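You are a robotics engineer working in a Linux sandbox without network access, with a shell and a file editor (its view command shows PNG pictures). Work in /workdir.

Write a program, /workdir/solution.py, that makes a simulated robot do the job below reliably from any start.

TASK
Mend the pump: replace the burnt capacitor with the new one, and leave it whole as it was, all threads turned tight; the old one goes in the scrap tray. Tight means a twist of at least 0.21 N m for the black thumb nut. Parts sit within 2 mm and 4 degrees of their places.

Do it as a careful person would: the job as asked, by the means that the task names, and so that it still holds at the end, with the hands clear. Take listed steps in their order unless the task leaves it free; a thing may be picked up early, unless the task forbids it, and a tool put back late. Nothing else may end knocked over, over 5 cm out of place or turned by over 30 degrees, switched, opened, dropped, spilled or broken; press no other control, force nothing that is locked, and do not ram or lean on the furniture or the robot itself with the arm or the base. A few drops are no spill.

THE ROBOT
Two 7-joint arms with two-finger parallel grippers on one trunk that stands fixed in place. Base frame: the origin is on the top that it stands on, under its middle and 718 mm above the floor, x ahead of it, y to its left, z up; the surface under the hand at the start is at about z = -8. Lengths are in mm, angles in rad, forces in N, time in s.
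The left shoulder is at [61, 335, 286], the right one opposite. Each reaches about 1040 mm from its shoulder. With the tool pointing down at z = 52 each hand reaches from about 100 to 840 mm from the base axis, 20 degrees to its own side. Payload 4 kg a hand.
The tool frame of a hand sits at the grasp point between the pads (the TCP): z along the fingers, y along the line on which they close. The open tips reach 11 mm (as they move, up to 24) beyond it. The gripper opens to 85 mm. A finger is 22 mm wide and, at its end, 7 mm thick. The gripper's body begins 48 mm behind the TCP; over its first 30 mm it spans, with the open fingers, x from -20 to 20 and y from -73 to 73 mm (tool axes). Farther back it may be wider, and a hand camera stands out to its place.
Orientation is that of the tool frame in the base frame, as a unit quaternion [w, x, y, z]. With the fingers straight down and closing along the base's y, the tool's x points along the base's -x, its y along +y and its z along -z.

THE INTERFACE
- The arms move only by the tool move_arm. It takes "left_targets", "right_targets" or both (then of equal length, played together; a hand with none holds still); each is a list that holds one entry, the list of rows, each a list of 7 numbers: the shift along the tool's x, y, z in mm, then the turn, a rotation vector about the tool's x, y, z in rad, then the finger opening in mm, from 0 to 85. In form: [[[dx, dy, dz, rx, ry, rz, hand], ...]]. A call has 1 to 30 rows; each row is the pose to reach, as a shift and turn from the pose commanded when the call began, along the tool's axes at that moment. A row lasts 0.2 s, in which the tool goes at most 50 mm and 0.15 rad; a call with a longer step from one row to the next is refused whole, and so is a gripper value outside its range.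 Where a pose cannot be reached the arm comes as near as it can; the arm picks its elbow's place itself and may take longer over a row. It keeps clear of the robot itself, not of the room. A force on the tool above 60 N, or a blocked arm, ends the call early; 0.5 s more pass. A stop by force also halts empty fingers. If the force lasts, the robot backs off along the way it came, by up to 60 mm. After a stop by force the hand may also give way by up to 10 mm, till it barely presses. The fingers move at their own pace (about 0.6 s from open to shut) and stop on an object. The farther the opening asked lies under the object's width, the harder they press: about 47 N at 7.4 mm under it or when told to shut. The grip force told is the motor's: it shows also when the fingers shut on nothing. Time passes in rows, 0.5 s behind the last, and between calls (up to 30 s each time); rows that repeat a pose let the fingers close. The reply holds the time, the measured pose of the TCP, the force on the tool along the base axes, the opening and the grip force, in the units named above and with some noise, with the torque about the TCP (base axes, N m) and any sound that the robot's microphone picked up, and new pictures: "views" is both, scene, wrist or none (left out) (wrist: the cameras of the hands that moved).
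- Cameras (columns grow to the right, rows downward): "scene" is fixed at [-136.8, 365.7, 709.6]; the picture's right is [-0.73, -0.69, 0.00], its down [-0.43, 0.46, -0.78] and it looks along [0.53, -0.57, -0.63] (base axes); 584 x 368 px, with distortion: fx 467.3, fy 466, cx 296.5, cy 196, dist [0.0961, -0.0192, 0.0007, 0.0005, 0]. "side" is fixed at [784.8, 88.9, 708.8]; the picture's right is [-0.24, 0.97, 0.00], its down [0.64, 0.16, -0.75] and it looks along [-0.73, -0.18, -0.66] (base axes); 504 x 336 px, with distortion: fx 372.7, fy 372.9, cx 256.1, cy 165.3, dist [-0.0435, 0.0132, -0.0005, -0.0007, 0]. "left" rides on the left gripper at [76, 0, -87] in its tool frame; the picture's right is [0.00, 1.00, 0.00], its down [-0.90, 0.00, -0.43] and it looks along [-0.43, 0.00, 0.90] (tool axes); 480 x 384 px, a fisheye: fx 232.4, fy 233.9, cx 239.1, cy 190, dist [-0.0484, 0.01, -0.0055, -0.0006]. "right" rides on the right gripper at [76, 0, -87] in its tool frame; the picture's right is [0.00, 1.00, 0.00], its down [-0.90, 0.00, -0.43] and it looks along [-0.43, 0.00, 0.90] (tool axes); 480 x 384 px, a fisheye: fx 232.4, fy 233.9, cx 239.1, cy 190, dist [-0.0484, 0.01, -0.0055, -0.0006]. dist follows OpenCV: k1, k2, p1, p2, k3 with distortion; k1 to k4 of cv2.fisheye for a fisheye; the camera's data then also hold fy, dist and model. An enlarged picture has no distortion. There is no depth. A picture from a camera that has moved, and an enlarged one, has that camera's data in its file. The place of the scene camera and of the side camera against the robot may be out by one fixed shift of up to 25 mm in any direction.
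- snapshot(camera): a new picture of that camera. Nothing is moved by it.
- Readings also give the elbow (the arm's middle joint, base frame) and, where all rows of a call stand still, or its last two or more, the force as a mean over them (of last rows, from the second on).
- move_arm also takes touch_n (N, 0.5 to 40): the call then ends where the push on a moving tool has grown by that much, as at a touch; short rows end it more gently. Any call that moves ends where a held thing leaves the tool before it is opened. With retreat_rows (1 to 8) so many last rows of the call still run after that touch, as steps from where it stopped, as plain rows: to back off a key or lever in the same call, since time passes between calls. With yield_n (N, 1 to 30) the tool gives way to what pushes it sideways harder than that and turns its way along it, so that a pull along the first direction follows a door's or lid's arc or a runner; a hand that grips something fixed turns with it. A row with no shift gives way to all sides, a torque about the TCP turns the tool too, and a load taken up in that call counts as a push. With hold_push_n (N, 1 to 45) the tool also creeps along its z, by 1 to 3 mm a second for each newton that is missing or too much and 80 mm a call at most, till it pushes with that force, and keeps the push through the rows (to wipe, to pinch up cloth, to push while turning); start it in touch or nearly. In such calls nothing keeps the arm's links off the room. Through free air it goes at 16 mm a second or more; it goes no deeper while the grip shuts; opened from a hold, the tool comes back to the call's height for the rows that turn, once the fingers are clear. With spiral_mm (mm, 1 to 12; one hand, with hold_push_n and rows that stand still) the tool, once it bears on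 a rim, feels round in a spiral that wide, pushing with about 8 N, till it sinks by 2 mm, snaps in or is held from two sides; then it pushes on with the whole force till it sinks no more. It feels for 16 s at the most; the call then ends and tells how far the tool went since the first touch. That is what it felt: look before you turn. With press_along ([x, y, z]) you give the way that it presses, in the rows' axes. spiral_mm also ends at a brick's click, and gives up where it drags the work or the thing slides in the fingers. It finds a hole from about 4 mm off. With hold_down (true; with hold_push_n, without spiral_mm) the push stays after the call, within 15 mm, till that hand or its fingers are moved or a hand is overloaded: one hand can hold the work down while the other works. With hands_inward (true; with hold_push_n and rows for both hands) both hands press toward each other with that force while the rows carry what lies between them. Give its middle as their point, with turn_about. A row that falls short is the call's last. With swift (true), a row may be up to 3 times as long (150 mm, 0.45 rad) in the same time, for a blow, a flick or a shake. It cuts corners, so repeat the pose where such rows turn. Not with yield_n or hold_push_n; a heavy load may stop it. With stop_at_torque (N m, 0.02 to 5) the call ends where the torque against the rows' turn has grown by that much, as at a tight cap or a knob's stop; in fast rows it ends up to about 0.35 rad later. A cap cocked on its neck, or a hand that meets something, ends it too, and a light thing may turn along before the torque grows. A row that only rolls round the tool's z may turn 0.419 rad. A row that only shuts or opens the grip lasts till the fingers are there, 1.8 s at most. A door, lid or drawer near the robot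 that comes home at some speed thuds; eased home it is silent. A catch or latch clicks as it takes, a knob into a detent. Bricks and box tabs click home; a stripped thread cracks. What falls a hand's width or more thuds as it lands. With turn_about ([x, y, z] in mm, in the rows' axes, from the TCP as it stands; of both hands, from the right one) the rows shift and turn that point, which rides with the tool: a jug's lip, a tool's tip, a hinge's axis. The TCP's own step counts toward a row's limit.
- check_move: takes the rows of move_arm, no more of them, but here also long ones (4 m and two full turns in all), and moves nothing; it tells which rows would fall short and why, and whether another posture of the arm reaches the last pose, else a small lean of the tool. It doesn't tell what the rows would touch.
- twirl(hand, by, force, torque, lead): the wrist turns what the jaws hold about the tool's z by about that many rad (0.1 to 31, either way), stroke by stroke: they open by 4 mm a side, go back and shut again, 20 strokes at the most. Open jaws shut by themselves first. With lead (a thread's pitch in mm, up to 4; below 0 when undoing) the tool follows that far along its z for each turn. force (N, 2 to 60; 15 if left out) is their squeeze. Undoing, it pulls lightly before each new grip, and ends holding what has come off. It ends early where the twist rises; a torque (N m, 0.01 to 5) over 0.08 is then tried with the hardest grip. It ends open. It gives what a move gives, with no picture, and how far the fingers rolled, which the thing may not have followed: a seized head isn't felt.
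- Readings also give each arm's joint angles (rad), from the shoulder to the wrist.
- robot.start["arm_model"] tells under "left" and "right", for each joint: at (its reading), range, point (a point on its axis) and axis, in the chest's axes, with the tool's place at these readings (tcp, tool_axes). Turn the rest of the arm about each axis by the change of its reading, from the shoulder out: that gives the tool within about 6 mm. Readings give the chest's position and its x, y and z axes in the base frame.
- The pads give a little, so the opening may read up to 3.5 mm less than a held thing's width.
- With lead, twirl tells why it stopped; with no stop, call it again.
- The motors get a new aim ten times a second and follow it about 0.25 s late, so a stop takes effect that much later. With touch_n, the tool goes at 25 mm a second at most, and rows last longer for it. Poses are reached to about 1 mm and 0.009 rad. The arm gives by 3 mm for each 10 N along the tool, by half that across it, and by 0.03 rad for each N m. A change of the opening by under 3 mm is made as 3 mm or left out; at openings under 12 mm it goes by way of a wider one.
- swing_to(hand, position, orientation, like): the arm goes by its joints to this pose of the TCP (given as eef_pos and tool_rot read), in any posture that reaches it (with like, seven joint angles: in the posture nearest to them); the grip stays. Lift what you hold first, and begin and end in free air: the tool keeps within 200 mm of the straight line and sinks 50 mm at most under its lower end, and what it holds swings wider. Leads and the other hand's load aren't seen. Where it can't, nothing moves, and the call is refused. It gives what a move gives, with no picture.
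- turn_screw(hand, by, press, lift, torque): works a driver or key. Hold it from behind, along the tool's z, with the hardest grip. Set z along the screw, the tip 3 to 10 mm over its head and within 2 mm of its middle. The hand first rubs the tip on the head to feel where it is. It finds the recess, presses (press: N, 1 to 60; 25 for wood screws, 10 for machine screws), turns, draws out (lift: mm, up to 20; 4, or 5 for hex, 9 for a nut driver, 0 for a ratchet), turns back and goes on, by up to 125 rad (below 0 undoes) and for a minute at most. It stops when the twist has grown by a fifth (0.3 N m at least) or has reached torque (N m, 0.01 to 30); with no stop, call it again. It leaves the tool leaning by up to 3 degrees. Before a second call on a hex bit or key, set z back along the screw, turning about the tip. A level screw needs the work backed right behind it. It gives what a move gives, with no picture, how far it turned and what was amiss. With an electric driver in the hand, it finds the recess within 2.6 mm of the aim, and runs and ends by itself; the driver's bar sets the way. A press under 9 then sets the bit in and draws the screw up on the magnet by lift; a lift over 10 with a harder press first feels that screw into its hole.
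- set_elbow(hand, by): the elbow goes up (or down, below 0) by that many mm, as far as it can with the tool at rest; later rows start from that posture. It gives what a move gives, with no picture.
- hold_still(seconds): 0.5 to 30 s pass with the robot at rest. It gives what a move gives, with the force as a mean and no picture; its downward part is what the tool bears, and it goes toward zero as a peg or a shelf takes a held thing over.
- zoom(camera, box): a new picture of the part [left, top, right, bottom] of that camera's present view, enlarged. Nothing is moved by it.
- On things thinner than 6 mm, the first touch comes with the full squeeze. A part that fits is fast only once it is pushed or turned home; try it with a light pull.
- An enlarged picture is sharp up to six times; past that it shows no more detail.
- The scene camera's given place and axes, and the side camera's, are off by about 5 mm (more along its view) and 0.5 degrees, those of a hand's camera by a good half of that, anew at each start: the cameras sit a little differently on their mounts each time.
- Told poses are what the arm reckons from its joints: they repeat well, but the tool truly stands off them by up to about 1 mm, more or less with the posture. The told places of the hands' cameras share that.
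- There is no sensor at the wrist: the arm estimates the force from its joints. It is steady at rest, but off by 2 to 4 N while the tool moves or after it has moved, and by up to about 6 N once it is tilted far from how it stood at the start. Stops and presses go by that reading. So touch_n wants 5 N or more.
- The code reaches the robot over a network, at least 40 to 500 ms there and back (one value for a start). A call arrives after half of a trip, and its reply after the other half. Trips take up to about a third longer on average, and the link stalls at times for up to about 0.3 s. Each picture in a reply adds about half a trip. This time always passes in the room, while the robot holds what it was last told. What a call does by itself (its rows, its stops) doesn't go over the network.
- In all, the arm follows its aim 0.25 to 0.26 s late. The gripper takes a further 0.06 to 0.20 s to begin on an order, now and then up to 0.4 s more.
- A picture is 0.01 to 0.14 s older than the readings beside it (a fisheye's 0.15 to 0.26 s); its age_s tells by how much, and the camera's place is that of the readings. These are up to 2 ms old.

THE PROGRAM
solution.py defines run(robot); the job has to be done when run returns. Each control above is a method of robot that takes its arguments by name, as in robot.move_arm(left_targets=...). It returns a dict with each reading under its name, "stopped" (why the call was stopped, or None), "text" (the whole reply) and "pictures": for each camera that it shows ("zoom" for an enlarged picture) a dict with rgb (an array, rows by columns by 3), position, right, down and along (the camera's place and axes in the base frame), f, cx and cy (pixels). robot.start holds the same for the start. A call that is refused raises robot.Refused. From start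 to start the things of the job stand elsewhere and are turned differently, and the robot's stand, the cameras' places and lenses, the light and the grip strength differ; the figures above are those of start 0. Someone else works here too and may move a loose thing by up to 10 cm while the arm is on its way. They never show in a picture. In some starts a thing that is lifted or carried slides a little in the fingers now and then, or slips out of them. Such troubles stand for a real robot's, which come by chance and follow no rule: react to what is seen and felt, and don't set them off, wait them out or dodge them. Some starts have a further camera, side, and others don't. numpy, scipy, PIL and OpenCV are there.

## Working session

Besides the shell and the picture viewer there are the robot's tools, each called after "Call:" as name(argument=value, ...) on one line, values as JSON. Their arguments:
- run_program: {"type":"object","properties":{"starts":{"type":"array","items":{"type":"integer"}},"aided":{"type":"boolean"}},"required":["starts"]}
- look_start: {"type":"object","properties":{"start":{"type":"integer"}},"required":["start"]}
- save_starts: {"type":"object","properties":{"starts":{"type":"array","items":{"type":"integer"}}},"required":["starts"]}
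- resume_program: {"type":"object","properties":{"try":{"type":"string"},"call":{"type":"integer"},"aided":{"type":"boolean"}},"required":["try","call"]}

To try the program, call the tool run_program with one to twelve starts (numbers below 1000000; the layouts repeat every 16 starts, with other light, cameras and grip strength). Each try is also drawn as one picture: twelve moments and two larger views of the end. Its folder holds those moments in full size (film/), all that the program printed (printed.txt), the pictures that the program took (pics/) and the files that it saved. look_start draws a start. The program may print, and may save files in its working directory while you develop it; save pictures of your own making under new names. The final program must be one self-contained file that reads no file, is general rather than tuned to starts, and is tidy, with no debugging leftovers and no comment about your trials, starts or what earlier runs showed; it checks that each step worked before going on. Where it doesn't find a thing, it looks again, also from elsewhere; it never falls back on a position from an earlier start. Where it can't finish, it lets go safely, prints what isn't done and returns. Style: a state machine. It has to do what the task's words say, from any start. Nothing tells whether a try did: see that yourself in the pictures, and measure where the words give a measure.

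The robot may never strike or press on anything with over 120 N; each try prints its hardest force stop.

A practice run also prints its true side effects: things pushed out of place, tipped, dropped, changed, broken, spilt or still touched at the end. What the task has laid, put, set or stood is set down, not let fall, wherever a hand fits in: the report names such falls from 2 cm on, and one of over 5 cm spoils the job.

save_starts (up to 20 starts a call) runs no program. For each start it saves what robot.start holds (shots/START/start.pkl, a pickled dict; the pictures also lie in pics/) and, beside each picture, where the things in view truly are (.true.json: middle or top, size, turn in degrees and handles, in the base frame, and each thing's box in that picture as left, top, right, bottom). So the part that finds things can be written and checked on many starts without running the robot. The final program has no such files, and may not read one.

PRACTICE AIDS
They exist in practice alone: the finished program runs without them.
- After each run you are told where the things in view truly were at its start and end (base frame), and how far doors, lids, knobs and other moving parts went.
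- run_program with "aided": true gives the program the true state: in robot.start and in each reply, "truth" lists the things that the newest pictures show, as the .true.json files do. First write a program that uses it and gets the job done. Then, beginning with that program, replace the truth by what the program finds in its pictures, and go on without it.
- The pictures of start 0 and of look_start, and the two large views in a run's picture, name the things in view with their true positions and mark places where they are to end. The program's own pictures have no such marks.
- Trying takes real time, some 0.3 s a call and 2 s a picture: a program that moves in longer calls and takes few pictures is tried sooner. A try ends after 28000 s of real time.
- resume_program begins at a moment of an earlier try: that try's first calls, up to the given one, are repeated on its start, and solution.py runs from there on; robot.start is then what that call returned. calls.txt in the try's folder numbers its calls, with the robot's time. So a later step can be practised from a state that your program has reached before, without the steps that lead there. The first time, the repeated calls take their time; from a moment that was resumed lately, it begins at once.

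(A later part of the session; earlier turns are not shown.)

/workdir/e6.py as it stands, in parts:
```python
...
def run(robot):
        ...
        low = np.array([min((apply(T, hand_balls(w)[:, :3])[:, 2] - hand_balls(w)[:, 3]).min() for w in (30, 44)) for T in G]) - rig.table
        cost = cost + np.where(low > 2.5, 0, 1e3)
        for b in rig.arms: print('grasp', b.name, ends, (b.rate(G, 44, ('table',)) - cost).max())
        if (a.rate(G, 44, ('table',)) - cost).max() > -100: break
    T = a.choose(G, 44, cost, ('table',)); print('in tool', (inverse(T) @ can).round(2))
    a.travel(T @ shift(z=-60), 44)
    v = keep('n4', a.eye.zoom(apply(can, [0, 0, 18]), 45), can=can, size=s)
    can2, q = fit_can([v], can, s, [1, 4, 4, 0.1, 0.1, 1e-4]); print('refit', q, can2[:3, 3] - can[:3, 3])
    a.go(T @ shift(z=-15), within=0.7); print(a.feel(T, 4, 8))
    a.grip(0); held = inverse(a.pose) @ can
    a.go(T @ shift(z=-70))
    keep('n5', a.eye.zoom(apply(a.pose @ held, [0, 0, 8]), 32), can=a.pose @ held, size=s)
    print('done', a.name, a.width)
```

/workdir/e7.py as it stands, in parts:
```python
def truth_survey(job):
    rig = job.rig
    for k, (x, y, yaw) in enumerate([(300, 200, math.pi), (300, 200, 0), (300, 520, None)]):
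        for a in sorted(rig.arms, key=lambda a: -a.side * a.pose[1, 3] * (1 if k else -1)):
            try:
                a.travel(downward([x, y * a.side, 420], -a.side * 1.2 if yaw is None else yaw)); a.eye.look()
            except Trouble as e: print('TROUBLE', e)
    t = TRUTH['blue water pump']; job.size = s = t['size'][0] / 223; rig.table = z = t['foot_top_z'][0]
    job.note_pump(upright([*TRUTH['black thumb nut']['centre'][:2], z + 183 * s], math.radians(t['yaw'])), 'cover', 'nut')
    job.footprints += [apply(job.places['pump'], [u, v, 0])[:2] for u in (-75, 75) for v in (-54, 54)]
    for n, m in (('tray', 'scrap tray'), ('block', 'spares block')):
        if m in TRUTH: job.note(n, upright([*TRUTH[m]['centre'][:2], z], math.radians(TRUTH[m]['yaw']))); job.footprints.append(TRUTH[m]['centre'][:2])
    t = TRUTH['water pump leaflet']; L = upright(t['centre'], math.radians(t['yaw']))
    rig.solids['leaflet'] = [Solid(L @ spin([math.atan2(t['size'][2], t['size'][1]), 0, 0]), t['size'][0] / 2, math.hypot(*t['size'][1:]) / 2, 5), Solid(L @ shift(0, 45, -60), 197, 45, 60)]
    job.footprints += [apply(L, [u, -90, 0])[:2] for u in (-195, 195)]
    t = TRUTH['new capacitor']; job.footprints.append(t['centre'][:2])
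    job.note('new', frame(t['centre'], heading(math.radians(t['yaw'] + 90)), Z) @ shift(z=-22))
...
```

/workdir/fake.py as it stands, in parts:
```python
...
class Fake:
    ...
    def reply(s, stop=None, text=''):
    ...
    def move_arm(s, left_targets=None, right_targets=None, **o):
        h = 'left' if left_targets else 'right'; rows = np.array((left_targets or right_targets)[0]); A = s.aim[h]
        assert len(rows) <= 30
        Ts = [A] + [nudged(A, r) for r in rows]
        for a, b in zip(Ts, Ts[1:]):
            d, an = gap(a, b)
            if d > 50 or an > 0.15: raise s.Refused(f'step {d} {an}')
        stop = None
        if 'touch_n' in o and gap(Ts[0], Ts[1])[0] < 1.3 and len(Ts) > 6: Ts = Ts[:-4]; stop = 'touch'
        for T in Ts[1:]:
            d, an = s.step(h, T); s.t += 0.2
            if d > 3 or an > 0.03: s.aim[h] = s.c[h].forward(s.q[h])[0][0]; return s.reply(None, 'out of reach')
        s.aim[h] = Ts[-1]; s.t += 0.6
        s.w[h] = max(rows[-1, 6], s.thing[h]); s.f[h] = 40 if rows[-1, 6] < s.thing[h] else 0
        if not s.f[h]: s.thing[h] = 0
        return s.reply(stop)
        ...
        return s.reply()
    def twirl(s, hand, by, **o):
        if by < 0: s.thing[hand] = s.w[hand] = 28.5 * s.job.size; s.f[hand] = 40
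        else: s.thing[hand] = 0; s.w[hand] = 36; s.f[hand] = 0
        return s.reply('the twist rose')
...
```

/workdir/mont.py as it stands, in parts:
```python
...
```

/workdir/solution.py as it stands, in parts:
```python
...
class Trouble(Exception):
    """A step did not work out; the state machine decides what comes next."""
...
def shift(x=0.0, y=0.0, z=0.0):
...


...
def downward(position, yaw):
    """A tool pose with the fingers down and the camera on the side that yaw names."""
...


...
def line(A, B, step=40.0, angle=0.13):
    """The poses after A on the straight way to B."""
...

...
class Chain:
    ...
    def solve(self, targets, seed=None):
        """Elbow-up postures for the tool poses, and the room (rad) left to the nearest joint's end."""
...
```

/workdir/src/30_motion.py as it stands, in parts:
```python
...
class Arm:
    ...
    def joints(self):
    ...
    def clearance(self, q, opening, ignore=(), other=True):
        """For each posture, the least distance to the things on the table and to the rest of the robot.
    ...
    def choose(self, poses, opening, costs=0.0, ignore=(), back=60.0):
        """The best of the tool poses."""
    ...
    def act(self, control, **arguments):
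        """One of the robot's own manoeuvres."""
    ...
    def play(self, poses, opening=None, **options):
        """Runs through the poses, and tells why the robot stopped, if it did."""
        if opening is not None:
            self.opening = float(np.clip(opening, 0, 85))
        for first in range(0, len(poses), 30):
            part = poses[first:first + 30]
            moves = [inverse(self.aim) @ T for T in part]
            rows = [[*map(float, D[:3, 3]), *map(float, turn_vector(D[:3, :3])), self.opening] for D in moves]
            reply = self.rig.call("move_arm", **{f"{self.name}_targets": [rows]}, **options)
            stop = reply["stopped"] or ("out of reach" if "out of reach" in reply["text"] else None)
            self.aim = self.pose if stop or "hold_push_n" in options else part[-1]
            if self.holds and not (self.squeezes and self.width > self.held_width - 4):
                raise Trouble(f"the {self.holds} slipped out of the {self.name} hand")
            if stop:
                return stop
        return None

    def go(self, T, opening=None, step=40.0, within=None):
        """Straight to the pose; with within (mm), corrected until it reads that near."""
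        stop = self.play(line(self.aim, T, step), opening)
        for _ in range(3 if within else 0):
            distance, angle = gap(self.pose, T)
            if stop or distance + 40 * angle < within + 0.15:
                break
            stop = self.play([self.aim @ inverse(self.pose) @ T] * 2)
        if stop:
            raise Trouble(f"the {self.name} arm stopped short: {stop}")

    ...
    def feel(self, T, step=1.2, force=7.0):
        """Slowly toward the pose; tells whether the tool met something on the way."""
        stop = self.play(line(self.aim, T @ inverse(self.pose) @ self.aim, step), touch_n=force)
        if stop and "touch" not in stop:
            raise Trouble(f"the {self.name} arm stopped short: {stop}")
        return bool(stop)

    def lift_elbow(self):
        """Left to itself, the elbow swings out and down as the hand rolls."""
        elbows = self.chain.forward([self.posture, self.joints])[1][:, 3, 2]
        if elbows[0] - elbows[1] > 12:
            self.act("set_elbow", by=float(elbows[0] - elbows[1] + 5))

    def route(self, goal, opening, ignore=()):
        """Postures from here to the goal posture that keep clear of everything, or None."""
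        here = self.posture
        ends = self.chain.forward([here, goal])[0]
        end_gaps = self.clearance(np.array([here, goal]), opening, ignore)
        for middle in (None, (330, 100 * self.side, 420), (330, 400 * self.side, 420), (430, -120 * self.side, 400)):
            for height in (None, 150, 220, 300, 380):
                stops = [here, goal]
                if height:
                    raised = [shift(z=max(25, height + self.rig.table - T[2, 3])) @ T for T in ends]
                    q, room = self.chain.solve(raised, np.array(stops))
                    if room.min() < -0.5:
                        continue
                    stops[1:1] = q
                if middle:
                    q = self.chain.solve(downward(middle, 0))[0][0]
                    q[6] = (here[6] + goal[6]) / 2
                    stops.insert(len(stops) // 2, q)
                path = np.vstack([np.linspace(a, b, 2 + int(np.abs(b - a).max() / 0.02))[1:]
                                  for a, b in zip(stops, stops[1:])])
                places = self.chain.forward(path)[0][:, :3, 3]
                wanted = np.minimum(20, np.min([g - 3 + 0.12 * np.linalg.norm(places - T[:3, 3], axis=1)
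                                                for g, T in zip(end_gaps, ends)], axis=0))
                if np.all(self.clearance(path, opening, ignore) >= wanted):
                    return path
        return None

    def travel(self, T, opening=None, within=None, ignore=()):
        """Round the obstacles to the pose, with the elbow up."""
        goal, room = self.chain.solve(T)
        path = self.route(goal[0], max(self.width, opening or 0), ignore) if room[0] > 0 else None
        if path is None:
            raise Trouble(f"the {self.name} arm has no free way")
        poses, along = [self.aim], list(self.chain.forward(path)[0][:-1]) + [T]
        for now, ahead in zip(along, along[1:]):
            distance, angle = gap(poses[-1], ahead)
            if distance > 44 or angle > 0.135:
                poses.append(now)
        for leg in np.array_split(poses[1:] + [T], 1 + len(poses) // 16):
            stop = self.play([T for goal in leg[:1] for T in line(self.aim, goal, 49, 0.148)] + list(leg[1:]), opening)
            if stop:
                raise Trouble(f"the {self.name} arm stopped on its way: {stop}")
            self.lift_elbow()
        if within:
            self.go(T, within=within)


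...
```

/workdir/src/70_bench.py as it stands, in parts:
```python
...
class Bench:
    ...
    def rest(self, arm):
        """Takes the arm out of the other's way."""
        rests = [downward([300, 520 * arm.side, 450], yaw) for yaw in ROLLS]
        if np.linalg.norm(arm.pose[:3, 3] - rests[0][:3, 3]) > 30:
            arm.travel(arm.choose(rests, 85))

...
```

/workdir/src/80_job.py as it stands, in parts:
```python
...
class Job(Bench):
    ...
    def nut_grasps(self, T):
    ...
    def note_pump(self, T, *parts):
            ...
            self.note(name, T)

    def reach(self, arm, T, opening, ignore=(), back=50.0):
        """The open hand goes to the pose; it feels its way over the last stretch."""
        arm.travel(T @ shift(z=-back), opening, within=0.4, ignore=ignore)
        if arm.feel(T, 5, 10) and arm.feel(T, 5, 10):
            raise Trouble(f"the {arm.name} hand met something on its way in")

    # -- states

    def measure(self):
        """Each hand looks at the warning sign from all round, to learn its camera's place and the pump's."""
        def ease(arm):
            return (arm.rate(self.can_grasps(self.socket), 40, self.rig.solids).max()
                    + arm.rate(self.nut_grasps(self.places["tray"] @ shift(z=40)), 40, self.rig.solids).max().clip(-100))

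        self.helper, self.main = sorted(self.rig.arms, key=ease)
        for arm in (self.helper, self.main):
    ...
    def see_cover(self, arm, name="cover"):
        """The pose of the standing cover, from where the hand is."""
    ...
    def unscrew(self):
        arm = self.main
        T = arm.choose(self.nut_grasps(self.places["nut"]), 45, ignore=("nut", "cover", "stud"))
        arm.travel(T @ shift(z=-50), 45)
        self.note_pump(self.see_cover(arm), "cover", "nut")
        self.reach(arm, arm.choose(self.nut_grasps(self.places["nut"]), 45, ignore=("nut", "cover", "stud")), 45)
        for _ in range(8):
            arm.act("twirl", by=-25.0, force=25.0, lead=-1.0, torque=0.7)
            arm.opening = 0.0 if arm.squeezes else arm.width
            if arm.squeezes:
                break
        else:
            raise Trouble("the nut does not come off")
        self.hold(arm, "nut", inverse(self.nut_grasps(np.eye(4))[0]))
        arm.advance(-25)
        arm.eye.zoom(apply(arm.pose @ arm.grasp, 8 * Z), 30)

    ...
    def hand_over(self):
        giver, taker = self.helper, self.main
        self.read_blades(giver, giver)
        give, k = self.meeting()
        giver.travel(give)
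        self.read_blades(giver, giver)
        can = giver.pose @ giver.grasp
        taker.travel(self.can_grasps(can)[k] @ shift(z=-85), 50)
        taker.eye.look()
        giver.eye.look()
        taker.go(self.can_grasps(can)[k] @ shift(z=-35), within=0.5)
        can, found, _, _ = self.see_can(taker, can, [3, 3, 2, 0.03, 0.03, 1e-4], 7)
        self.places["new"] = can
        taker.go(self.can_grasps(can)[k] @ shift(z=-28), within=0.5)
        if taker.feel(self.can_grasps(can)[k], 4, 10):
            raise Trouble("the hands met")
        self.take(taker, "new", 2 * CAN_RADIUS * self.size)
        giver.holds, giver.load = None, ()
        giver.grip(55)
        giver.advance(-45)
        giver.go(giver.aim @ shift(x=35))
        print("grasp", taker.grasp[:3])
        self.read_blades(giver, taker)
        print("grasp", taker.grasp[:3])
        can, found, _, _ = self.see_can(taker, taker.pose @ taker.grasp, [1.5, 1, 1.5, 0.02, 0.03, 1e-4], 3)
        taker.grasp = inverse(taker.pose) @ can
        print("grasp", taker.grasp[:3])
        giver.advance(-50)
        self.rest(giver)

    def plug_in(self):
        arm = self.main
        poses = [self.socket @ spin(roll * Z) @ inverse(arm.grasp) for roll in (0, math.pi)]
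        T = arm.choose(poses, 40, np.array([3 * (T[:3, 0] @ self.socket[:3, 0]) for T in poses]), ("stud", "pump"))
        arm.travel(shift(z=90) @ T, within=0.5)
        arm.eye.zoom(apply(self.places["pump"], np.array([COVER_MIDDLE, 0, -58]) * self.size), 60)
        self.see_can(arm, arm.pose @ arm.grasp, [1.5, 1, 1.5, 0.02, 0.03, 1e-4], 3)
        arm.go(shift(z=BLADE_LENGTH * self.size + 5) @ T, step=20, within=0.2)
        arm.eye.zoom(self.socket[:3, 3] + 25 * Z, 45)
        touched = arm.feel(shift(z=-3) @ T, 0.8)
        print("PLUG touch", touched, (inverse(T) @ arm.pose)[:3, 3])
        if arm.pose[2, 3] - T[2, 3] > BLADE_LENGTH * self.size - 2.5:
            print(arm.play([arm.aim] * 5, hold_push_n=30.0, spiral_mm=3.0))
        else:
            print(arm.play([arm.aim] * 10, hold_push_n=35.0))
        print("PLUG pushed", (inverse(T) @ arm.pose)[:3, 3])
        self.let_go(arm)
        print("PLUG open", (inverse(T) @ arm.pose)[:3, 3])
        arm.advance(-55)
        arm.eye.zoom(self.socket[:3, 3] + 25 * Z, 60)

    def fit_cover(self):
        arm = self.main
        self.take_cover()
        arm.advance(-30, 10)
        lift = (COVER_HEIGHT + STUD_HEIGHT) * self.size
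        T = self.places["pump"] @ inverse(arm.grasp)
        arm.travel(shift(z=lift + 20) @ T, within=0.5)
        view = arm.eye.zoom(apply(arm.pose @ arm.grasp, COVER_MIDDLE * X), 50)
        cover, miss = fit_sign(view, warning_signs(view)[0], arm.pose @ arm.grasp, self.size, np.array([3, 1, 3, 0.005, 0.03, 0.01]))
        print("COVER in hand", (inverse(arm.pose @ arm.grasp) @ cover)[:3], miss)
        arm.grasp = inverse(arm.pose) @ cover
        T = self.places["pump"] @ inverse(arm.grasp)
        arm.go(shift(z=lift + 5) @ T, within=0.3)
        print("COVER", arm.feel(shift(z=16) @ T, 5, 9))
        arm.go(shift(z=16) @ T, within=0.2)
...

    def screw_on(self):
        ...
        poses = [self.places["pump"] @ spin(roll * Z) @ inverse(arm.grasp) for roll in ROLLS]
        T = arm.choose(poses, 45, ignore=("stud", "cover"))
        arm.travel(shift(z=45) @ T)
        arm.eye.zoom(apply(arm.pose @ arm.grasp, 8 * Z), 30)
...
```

```bash
cd /workdir && tail -4 runs/010_start5/calls.txt | cut -c1-200; S=240 python mont.py o 8 runs/010_start15/*measure*z?.png runs/010_start2/*measure*zr.png  runs/010_start5/*measure*z?.png runs/010_start5/*unscrew_fl.png; grep -A22 "STATE measure" runs/010_start2/log.txt | cut -c1-200 | grep -v picture
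```

```text
68 254.8 s twirl
69 255.5 s move_arm
70 255.6 s snapshot
71 255.7 s snapshot
STATE measure Mon Jan  4 04:20:56 2027
  #16 move_arm right n=9  t=30.6 p=[426.9, -247.2, 323.8] q=[2.33, -0.4, 1.75, 1.65, 0.4, 1.43, 1.74] F=[0.1, -1.0, -0.9] M=[0.05, 0.09, 0.05] w=85.1/0.1 
  #17 set_elbow right n=0 {'by': 29.8} t=33.4 p=[427.0, -247.1, 324.0] q=[2.87, -0.17, 2.62, 1.64, 0.09, 1.35, 2.11] F=[0.7, -0.5, -1.3] M=[-0.04, 0.2, -0.19] w=85.1/0.0 
  #18 move_arm right n=8  t=36.5 p=[333.6, -27.3, 253.3] q=[3.06, -0.78, 1.56, 1.73, 0.78, 1.46, 1.57] F=[0.3, -1.5, -1.0] M=[0.1, 0.03, 0.02] w=85.1/0.1 right hand out of reach, approached as far as 
  #19 move_arm right n=5  t=38.2 p=[333.1, -24.3, 256.8] q=[3.06, -0.74, 1.58, 1.72, 0.76, 1.44, 1.57] F=[0.9, -0.7, -0.9] M=[0.18, 0.11, 0.08] w=85.1/0.0 right hand out of reach, approached as far as
  #20 move_arm right n=11  t=39.2 p=[333.1, -23.4, 257.3] q=[3.06, -0.64, 1.7, 1.73, 0.66, 1.34, 1.61] F=[-0.3, -0.7, -0.4] M=[0.02, -0.08, 0.11] w=85.1/0.2 right hand out of reach, approached as far 
  #21 move_arm right n=8  t=41.5 p=[328.2, -18.5, 250.9] q=[3.06, -0.82, 1.56, 1.69, 0.74, 1.46, 1.1] F=[0.7, -0.7, -1.2] M=[0.07, 0.22, 0.03] w=85.1/0.1 right hand out of reach, approached as far as 
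  #22 move_arm right n=9  t=42.5 p=[327.6, -19.2, 250.8] q=[3.06, -0.78, 1.6, 1.7, 0.71, 1.43, 1.11] F=[0.9, -0.2, -0.4] M=[-0.02, 0.2, 0.02] w=85.1/0.1 right hand out of reach, approached as far as t
  #23 move_arm right n=10  t=43.8 p=[327.2, -18.2, 250.4] q=[3.06, -0.71, 1.68, 1.7, 0.65, 1.37, 1.05] F=[0.7, -0.4, -0.9] M=[-0.06, 0.14, 0.02] w=85.1/0.1 right hand out of reach, approached as far a
  #24 move_arm right n=13  t=44.8 p=[327.0, -17.9, 250.6] q=[3.06, -0.74, 1.65, 1.7, 0.67, 1.39, 0.98] F=[0.8, -0.4, 0.4] M=[0.16, 0.38, 0.06] w=85.1/0.1 right hand out of reach, approached as far as 
  #25 move_arm right n=15  t=46.0 p=[324.8, -17.5, 249.5] q=[3.06, -0.74, 1.64, 1.71, 0.68, 1.39, 0.76] F=[0.0, -1.1, 0.6] M=[-0.01, 0.16, -0.02] w=85.1/0.0 right hand out of reach, approached as far 
  #26 move_arm right n=10  t=48.8 p=[426.7, -311.3, 359.5] q=[2.08, -0.49, 1.52, 1.57, 0.46, 1.58, 0.52] F=[0.3, -1.3, -0.6] M=[0.13, 0.0, 0.19] w=85.1/0.0 
  #27 set_elbow right n=0 {'by': 48.07} t=52.0 p=[427.0, -310.6, 360.1] q=[2.69, -0.14, 2.66, 1.56, 0.03, 1.47, 1.04] F=[-0.9, -0.2, -0.3] M=[-0.11, -0.12, -0.04] w=85.1/0.1 
  #28 move_arm right n=9  t=54.6 p=[300.5, -520.8, 449.7] q=[1.97, 0.02, 2.74, 1.42, -0.01, 1.74, 0.76] F=[0.7, -0.5, -0.6] M=[0.03, 0.14, -0.07] w=85.1/0.0 
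  #29 move_arm left n=9  t=57.5 p=[413.7, 248.0, 317.7] q=[-0.18, 0.17, -0.48, 1.66, 0.08, 1.33, 2.08] F=[0.8, 0.0, 0.0] M=[0.01, -0.13, 0.03] w=85.1/0.0 
  #30 move_arm left n=8  t=60.1 p=[285.1, 18.0, 233.2] q=[0.35, 0.37, -0.79, 1.78, 0.29, 1.12, 2.1] F=[-0.3, -0.2, -1.1] M=[0.18, -0.18, 0.05] w=85.1/0.1 
  #32 move_arm left n=7  t=62.7 p=[285.5, 17.4, 333.9] q=[0.43, 0.24, -0.65, 1.55, 0.14, 1.4, 1.45] F=[0.1, 0.1, 0.3] M=[-0.04, -0.15, -0.02] w=85.1/0.2 
  #34 move_arm left n=7  t=65.4 p=[284.9, 17.5, 233.7] q=[0.56, 0.3, -0.49, 1.79, 0.16, 1.09, 0.63] F=[-0.5, 0.7, 1.5] M=[-0.21, -0.23, 0.13] w=85.1/0.1 
  #36 move_arm left n=6  t=67.9 p=[257.6, 8.0, 243.3] q=[1.32, 0.25, -0.03, 1.88, 0.46, 1.1, -0.33] F=[1.3, 0.0, -1.5] M=[-0.02, 0.11, 0.05] w=85.1/0.1 [ WARN:0@0.030] global loadsave.cpp:275 findDecoder imread_('runs/010_start2/*measure*zr.png'): can't open/read file: check file path/integrity
Traceback (most recent call last):
  File "/workdir/mont.py", line 6, in <module>
    im=cv2.imread(f); k=S/max(im.shape[:2])
                              ^^^^^^^^
AttributeError: 'NoneType' object has no attribute 'shape'
```

View /workdir/view/o.png

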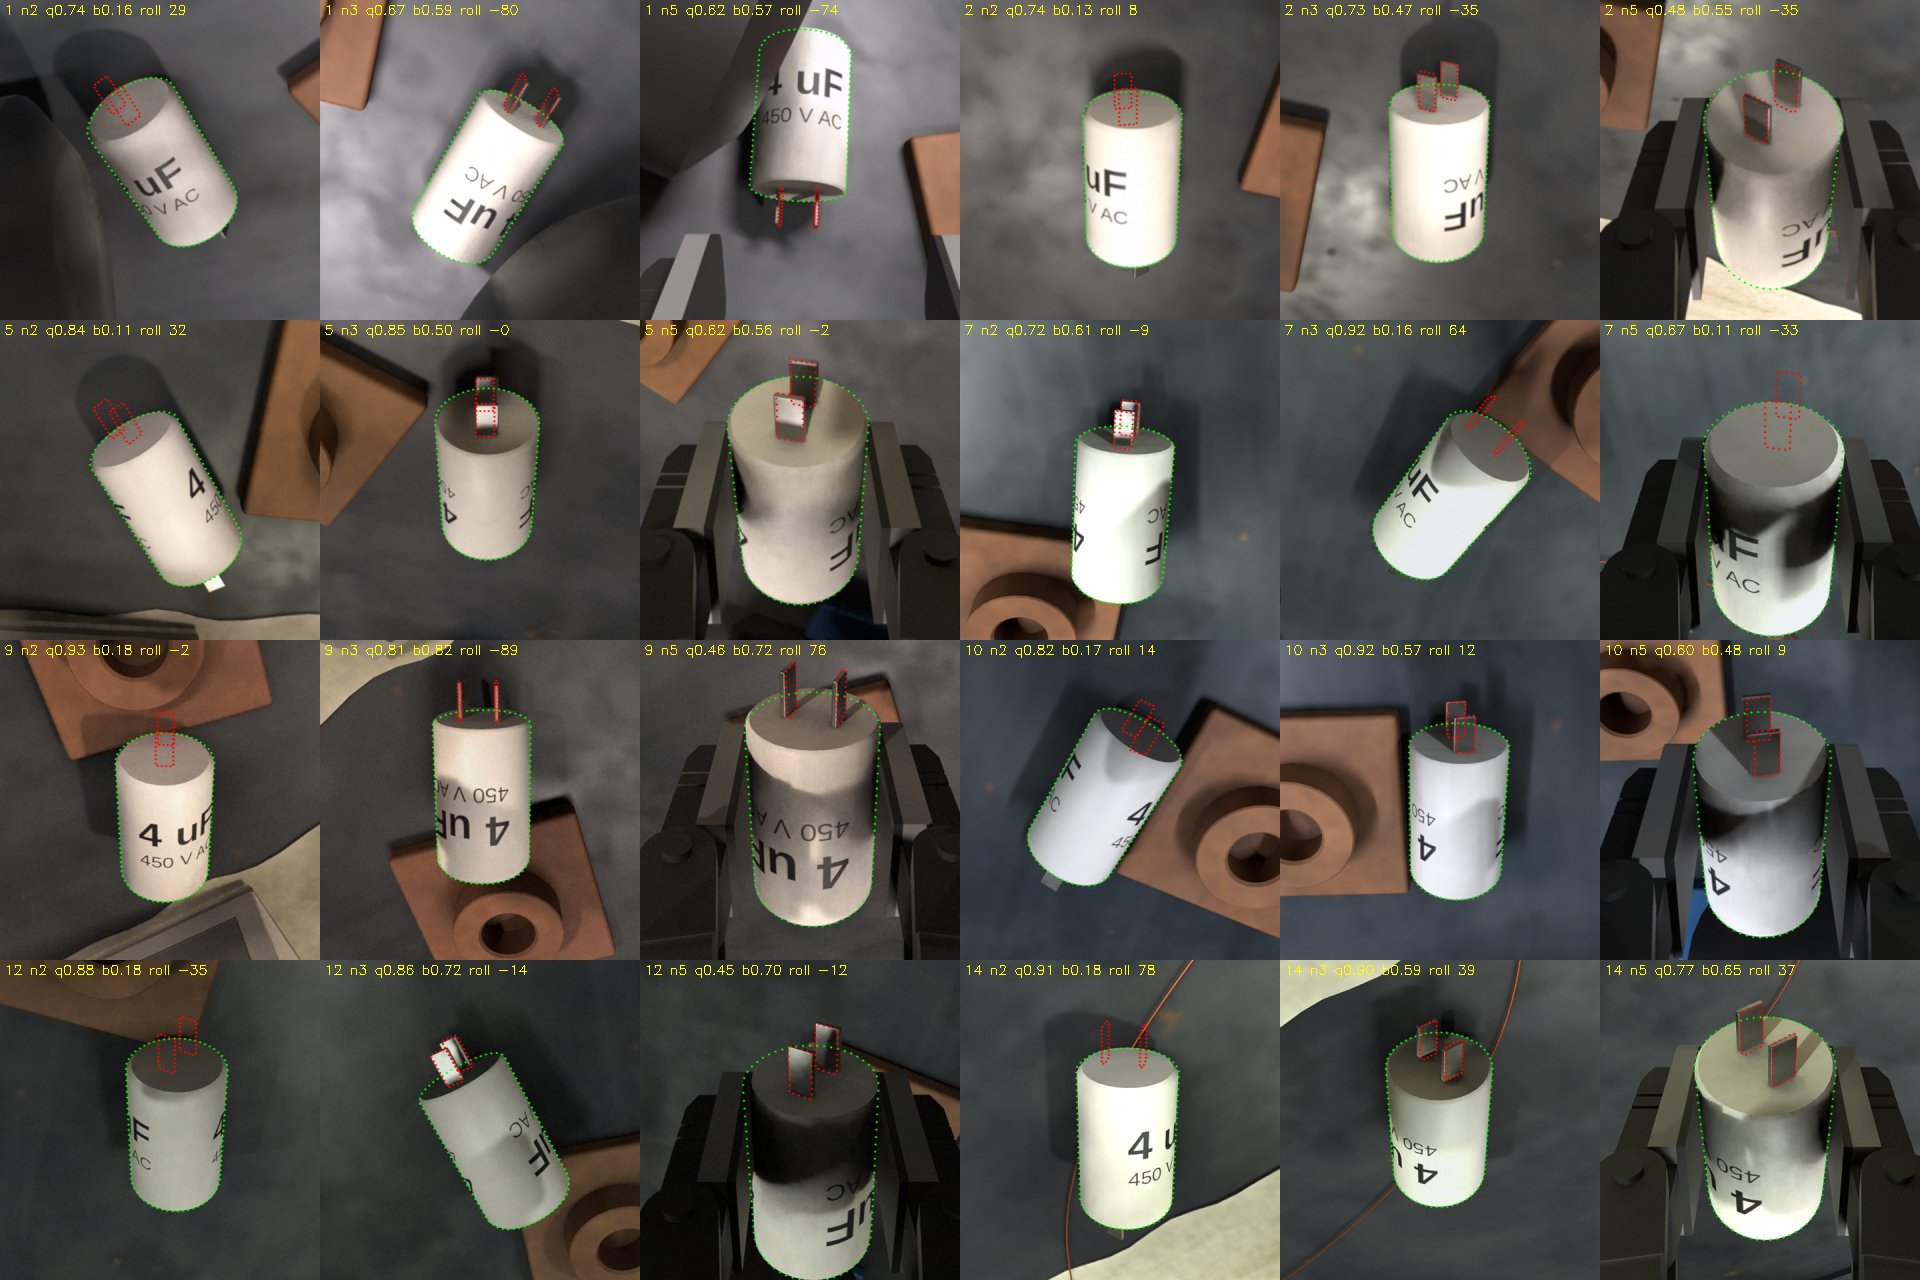

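```bash
cd /workdir && grep -c "out of reach" runs/010_start{15,5,13}/log.txt; python - <<'E'
p='src/30_motion.py'; s=open(p).read()
a=s.index("    def lift_elbow"); b=s.index("    def route")
s=s[:a]+'''    def lift_elbow(self, ignore=()):
        """Left to itself, the elbow swings out and down as the hand moves and rolls."""
        wanted, T = self.posture, self.aim
        if abs(self.joints[2]) < 0.5 or abs(wanted[6]) > 3.0:
            return
        way = np.linspace(self.joints, wanted, 12)
        free = self.clearance(way, self.width, ignore)
        if free.min() > min(15, free[0] - 3):
            self.act("swing_to", position=T[:3, 3].tolist(), like=wanted.tolist(),
                     orientation=np.roll(Rotation.from_matrix(T[:3, :3]).as_quat(), 1).tolist())
            self.aim = T

'''+s[b:]
s=s.replace('''        for leg in np.array_split(poses[1:] + [T], 1 + len(poses) // 16):
            stop = self.play([T for goal in leg[:1] for T in line(self.aim, goal, 49, 0.148)] + list(leg[1:]), opening)
            if stop:
                raise Trouble(f"the {self.name} arm stopped on its way: {stop}")
            self.lift_elbow()
''','''        self.lift_elbow(ignore)
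        for leg in np.array_split(poses[1:] + [T], 1 + len(poses) // 14):
            stop = self.play(leg, opening)
            if stop:
                raise Trouble(f"the {self.name} arm stopped on its way: {stop}")
            self.lift_elbow(ignore)
''')
s=s.replace('''if stop and "touch" not in stop:''','''if stop and "as was asked" not in stop:''')
s=s.replace('''if self.holds and not (self.squeezes and self.width > self.held_width - 4):''','''if self.holds and self.width < self.held_width - 3:''')
s=s.replace("for _ in range(3 if within else 0):","for _ in range(2 if within else 0):")
s=s.replace("if stop or distance + 40 * angle < within + 0.15:","if stop or distance + 30 * angle < within + 0.1:")
open(p,'w').write(s)
p='src/70_bench.py'; s=open(p).read()
s=s.replace("downward([300, 520 * arm.side, 450], yaw)","downward([380, 560 * arm.side, 420], yaw)")
open(p,'w').write(s)
p='src/80_job.py'; s=open(p).read()
s=s.replace("within=0.4, ignore","within=0.7, ignore").replace("within=0.5","within=0.7").replace("within=0.3","within=0.4").replace("within=0.2","within=0.4")
s=s.replace('''        T = arm.choose(self.nut_grasps(self.places["nut"]), 45, ignore=("nut", "cover", "stud"))
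        arm.travel(T @ shift(z=-50), 45)
        self.note_pump(self.see_cover(arm), "cover", "nut")
        self.reach(arm, arm.choose(self.nut_grasps(self.places["nut"]), 45, ignore=("nut", "cover", "stud")), 45)
''','''        arm.travel(self.for_turning(self.nut_grasps(self.places["nut"]), -1) @ shift(z=-50), 45)
        self.note_pump(self.see_cover(arm), "cover", "nut")
        self.reach(arm, self.for_turning(self.nut_grasps(self.places["nut"]), -1), 45)
''')
s=s.replace('''        T = arm.choose(poses, 45, ignore=("stud", "cover"))
''','''        T = self.for_turning(poses, 1)
''')
s=s.replace('''    # -- states
''','''    def for_turning(self, poses, way):
        """Of the tool poses at the nut, the one that leaves the wrist room for half turns that way."""
        chain = self.main.chain
        costs = 4 * np.abs(chain.solve(poses)[0][:, 6] + 1.5 * way * chain.sense)
        return self.main.choose(poses, 45, costs, ("nut", "cover", "stud"))

    # -- states
''')
open(p,'w').write(s)
p='fake.py'; s=open(p).read()
s=s.replace("    def twirl(","""    def swing_to(s, hand, position, orientation, like):
        s.t += np.abs(s.q[hand] - like).max() / 0.3; s.q[hand] = np.array(like); s.elbows = getattr(s, 'elbows', 0) + 1
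        return s.reply()
    def twirl(""").replace("stop = 'touch'","stop = 'as was asked'")
open(p,'w').write(s)
E
sed -i 's/(300, 520, None)/(380, 560, None)/; s/(300, 200, math.pi), (300, 200, 0)/(340, 160, math.pi), (380, 160, 0)/' e7.py
export OMP_NUM_THREADS=1 OPENBLAS_NUM_THREADS=1; python t/dry.py 2 5 13 15;  cat src/*.py dev.py e7.py > solution.py
```

```text
runs/010_start15/log.txt:16
runs/010_start5/log.txt:0
runs/010_start13/log.txt:0
2 left 224 7 3s r8 l8 nut [ 142. -114.] cover [142.  36.]
5 left 253 11 4s r8 l8 nut [ 307. -119.] cover [277. -29.]
13 left 234 7 3s r8 l8 nut [ 111. -130.] cover [ 141. -220.]
15 left 240 6 4s r8 l8 nut [ 116. -136.] cover [ 146. -226.]
```

```bash
cd /workdir && wc -l src/*.py dev.py e7.py solution.py && cat src/10_geom.py src/20_arm.py
```

```text
   117 src/10_geom.py
   103 src/20_arm.py
   217 src/30_motion.py
    58 src/40_eye.py
    49 src/45_parts.py
   204 src/50_see.py
    90 src/70_bench.py
   351 src/80_job.py
    53 dev.py
    37 e7.py
  1279 solution.py
  2558 total
import math

import cv2
import numpy as np
from scipy import ndimage
from scipy.optimize import least_squares
from scipy.spatial.transform import Rotation

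HANDS = ("left", "right")
X, Y, Z = np.eye(3)


class Trouble(Exception):
    """A step did not work out; the state machine decides what comes next."""


# ---------------------------------------------------------------- geometry

def unit(v):
    v = np.asarray(v, float)
    return v / (np.linalg.norm(v, axis=-1, keepdims=True) + 1e-12)


def turn(vector):
    return Rotation.from_rotvec(vector).as_matrix()


def turn_vector(matrix):
    return Rotation.from_matrix(matrix).as_rotvec()


def wrap(angle, period=2 * math.pi):
    return (angle + period / 2) % period - period / 2


def heading(angle):
    return np.array([math.cos(angle), math.sin(angle), 0.0])


def bearing(v):
    return math.atan2(v[1], v[0])


def pose(position=(0, 0, 0), axes=np.eye(3)):
    T = np.eye(4)
    T[:3, :3], T[:3, 3] = axes, position
    return T


def shift(x=0.0, y=0.0, z=0.0):
    return pose((x, y, z))


def spin(vector):
    return pose(axes=turn(vector))


def frame(position, z, x):
    """The pose with this z axis whose x axis is as near to x as can be."""
    z = unit(z)
    y = unit(np.cross(z, x))
    return pose(position, np.column_stack([np.cross(y, z), y, z]))


def upright(position, yaw):
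    return frame(position, Z, heading(yaw))


def downward(position, yaw):
    """A tool pose with the fingers down and the camera on the side that yaw names."""
    return frame(position, -Z, heading(yaw))


def inverse(T):
    return pose(-T[:3, :3].T @ T[:3, 3], T[:3, :3].T)


def apply(T, points):
    return np.asarray(points, float) @ T[:3, :3].T + T[:3, 3]


def nudged(T, step):
    """T moved by a shift and a rotation vector along its own axes."""
    return T @ pose(step[:3], turn(step[3:6]))


def gap(A, B):
    """The distance and the angle between two poses."""
    return np.linalg.norm(A[:3, 3] - B[:3, 3]), np.linalg.norm(turn_vector(A[:3, :3].T @ B[:3, :3]))


def line(A, B, step=40.0, angle=0.13):
    """The poses after A on the straight way to B."""
    D = inverse(A) @ B
    whole = np.r_[D[:3, 3], turn_vector(D[:3, :3])]
    n = max(1, math.ceil(np.linalg.norm(whole[:3]) / step), math.ceil(np.linalg.norm(whole[3:]) / angle))
    return [nudged(A, whole * i / n) for i in range(1, n + 1)]


class Solid:
    """A box (three half sizes) or a cylinder along z (radius, half length)."""

    def __init__(self, T, *half):
        self.to_own, self.half = inverse(T), np.array(half, float)

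    def distance(self, points):
        p = np.abs(apply(self.to_own, points))
        if len(self.half) == 2:
            p = np.stack([np.hypot(p[..., 0], p[..., 1]), p[..., 2]], -1)
        p = p - self.half
        return np.linalg.norm(np.maximum(p, 0), axis=-1) + np.minimum(p.max(-1), 0)


def rod(a, b, radius):
    a, b = np.array(a, float), np.array(b, float)
    return Solid(frame((a + b) / 2, b - a, [0.6, 0.7, 0.1]), radius, np.linalg.norm(b - a) / 2)


# ---------------------------------------------------------------- the robot's own shape

MAST = [rod((0, 0, -20), (0, 0, 85), 48), Solid(shift(-15, 0, 92), 88, 34, 16),
        rod((0, 0, 90), (-270, 0, 1100), 22)]


def finger_reach(opening):
    """How far the finger tips stand out beyond the TCP."""
    return 24.0 - 13.0 * (opening / 85.0) ** 2.4


def hand_balls(opening):
    """The hand as balls (x, y, z, radius) in the tool frame."""
    y, tip = opening / 2, finger_reach(opening)
    balls = []
    for side in (-1, 1):
        balls += [(x, side * (y + 3.5), tip - z, 4.5) for x in (-7, 0, 7) for z in (4.5, 12, 20)]
        balls += [(x, side * (y + 7), tip - 31, 8) for x in (-5, 5)]
        balls += [(x, side * (y + 15), tip - 46, 13) for x in (-5, 5)]
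        balls += [(0, side * (31 + 0.55 * y), -58, 19), (0, side * 44, -78, 20), (0, side * 20, -68, 21)]
        balls += [(62, side * 26, -158, 24)]
    balls += [(0, 0, z, 44) for z in (-112, -150)] + [(0, 0, z, 47) for z in (-195, -240, -300)]
    balls += [(84, 0, -102, 25), (60, 0, -158, 27), (-56, 0, -100, 24)]
    return np.array(balls, float)


class Chain:
    """Forward and inverse kinematics of one arm, for many postures at a time."""

    def __init__(self, model, chest):
        self.at, self.range = np.array(model["at"]), np.array(model["range"])
        self.point, self.axis = apply(chest, model["point"]), unit(model["axis"]) @ chest[:3, :3].T
        tool = np.array(model["tool_axes"])
        self.tool = chest @ frame(model["tcp"], tool[2], tool[0])
        self.sense = np.sign(self.axis[6] @ self.tool[:3, 2])
        self.cross = np.cross(np.eye(3), self.axis[:, None, :])
        self.shoulder = np.r_[self.point[0, :2], self.point[1, 2]]

    def forward(self, q):
        """The tool poses, and each joint's point and axis."""
        d = (np.atleast_2d(q) - self.at)[..., None, None]
        steps = np.eye(3) + np.sin(d) * self.cross + (1 - np.cos(d)) * (self.cross @ self.cross)
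        T = np.tile(np.eye(4), (len(d), 1, 1))
        points, axes = np.zeros((2, len(d), 7, 3))
        for i in range(7):
            points[:, i] = T[:, :3, :3] @ self.point[i] + T[:, :3, 3]
            axes[:, i] = T[:, :3, :3] @ self.axis[i]
            T[:, :3, :3] = T[:, :3, :3] @ steps[:, i]
            T[:, :3, 3] = points[:, i] - T[:, :3, :3] @ self.point[i]
        return T @ self.tool, points, axes

    def solve(self, targets, seed=None):
        """Elbow-up postures for the tool poses, and the room (rad) left to the nearest joint's end."""
        targets = np.array(targets).reshape(-1, 4, 4)
        q = self.first_guess(targets) if seed is None else np.zeros((len(targets), 7)) + seed
        free = [0, 1, 3, 4, 5, 6]
        for _ in range(14):
            T, points, axes = self.forward(q)
            miss = np.c_[(targets[:, :3, 3] - T[:, :3, 3]) / 300,
                         turn_vector(targets[:, :3, :3] @ T[:, :3, :3].transpose(0, 2, 1))]
            J = np.concatenate([np.cross(axes, T[:, None, :3, 3] - points) / 300, axes], -1)[:, free]
            dq = np.linalg.solve(J @ J.transpose(0, 2, 1) + 1e-4 * np.eye(6), J @ miss[..., None])[..., 0]
            q[:, free] += dq / np.maximum(1, np.abs(dq).max(1, keepdims=True) / 0.6)
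            if np.abs(miss).max() < 1e-4:
                break
        if seed is None:
            q = wrap(q)
        room = np.minimum(q - self.range[:, 0], self.range[:, 1] - q)
        room[:, 3] = np.minimum(room[:, 3] * 2, q[:, 3] - 0.25)
        room[:, 5] = np.minimum(room[:, 5], q[:, 5] - 0.1)
        return q, np.where(np.abs(miss).max(1) < 2e-3, room.min(1), -1.0)

    def first_guess(self, targets):
        links = np.linalg.norm([self.point[3] - self.point[1], self.point[5] - self.point[3]], axis=1)
        wrist = targets[:, :3, 3] - np.linalg.norm(self.tool[:3, 3] - self.point[5]) * targets[:, :3, 2] - self.shoulder
        reach = np.linalg.norm(wrist, axis=1)
        q = np.zeros((len(targets), 7))
        q[:, 0] = np.arctan2(wrist[:, 1], wrist[:, 0]) * self.axis[0, 2]
        q[:, 3] = np.arccos(np.clip((reach ** 2 - links @ links) / (2 * links.prod()), -0.95, 0.99))
        q[:, 1] = np.arccos(wrist[:, 2] / reach) - np.arctan2(links[1] * np.sin(q[:, 3]),
                                                              links[0] + links[1] * np.cos(q[:, 3]))
        for joint, moved, wanted in ((4, 5, None), (5, 6, targets[:, :3, 2]), (6, None, targets[:, :3, 0])):
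            T, points, axes = self.forward(q)
            about = axes[:, joint]
            if joint == 4:
                now, wanted = axes[:, 5], np.cross(T[:, :3, 2], targets[:, :3, 2])
            else:
                now = T[:, :3, 2 if joint == 5 else 0]
            q[:, joint] = np.arctan2((np.cross(now, wanted) * about).sum(1), (now * wanted).sum(1))
        return q

    def balls(self, q, opening, load=()):
        """The hand, what it holds and the arm as balls in the base frame, and how many belong to the hand."""
        T, p, _ = self.forward(q)
        own = np.vstack([hand_balls(opening), np.reshape(load, (-1, 4))])
        hand = own[:, :3] @ T[:, :3, :3].transpose(0, 2, 1) + T[:, None, :3, 3]
        links = [(5, 3, t, 47) for t in np.linspace(0, 1, 6)] + [(3, 1, t, 50) for t in np.linspace(0, 1, 8)]
        arm = np.stack([p[:, a] + (p[:, b] - p[:, a]) * t for a, b, t, _ in links], 1)
        column = np.tile(self.shoulder - np.outer(np.arange(1, 6) * 55.0, Z), (len(T), 1, 1))
        return (np.concatenate([hand, arm, column], 1),
                np.r_[own[:, 3], [link[3] for link in links], [52] * 5], len(own))
```

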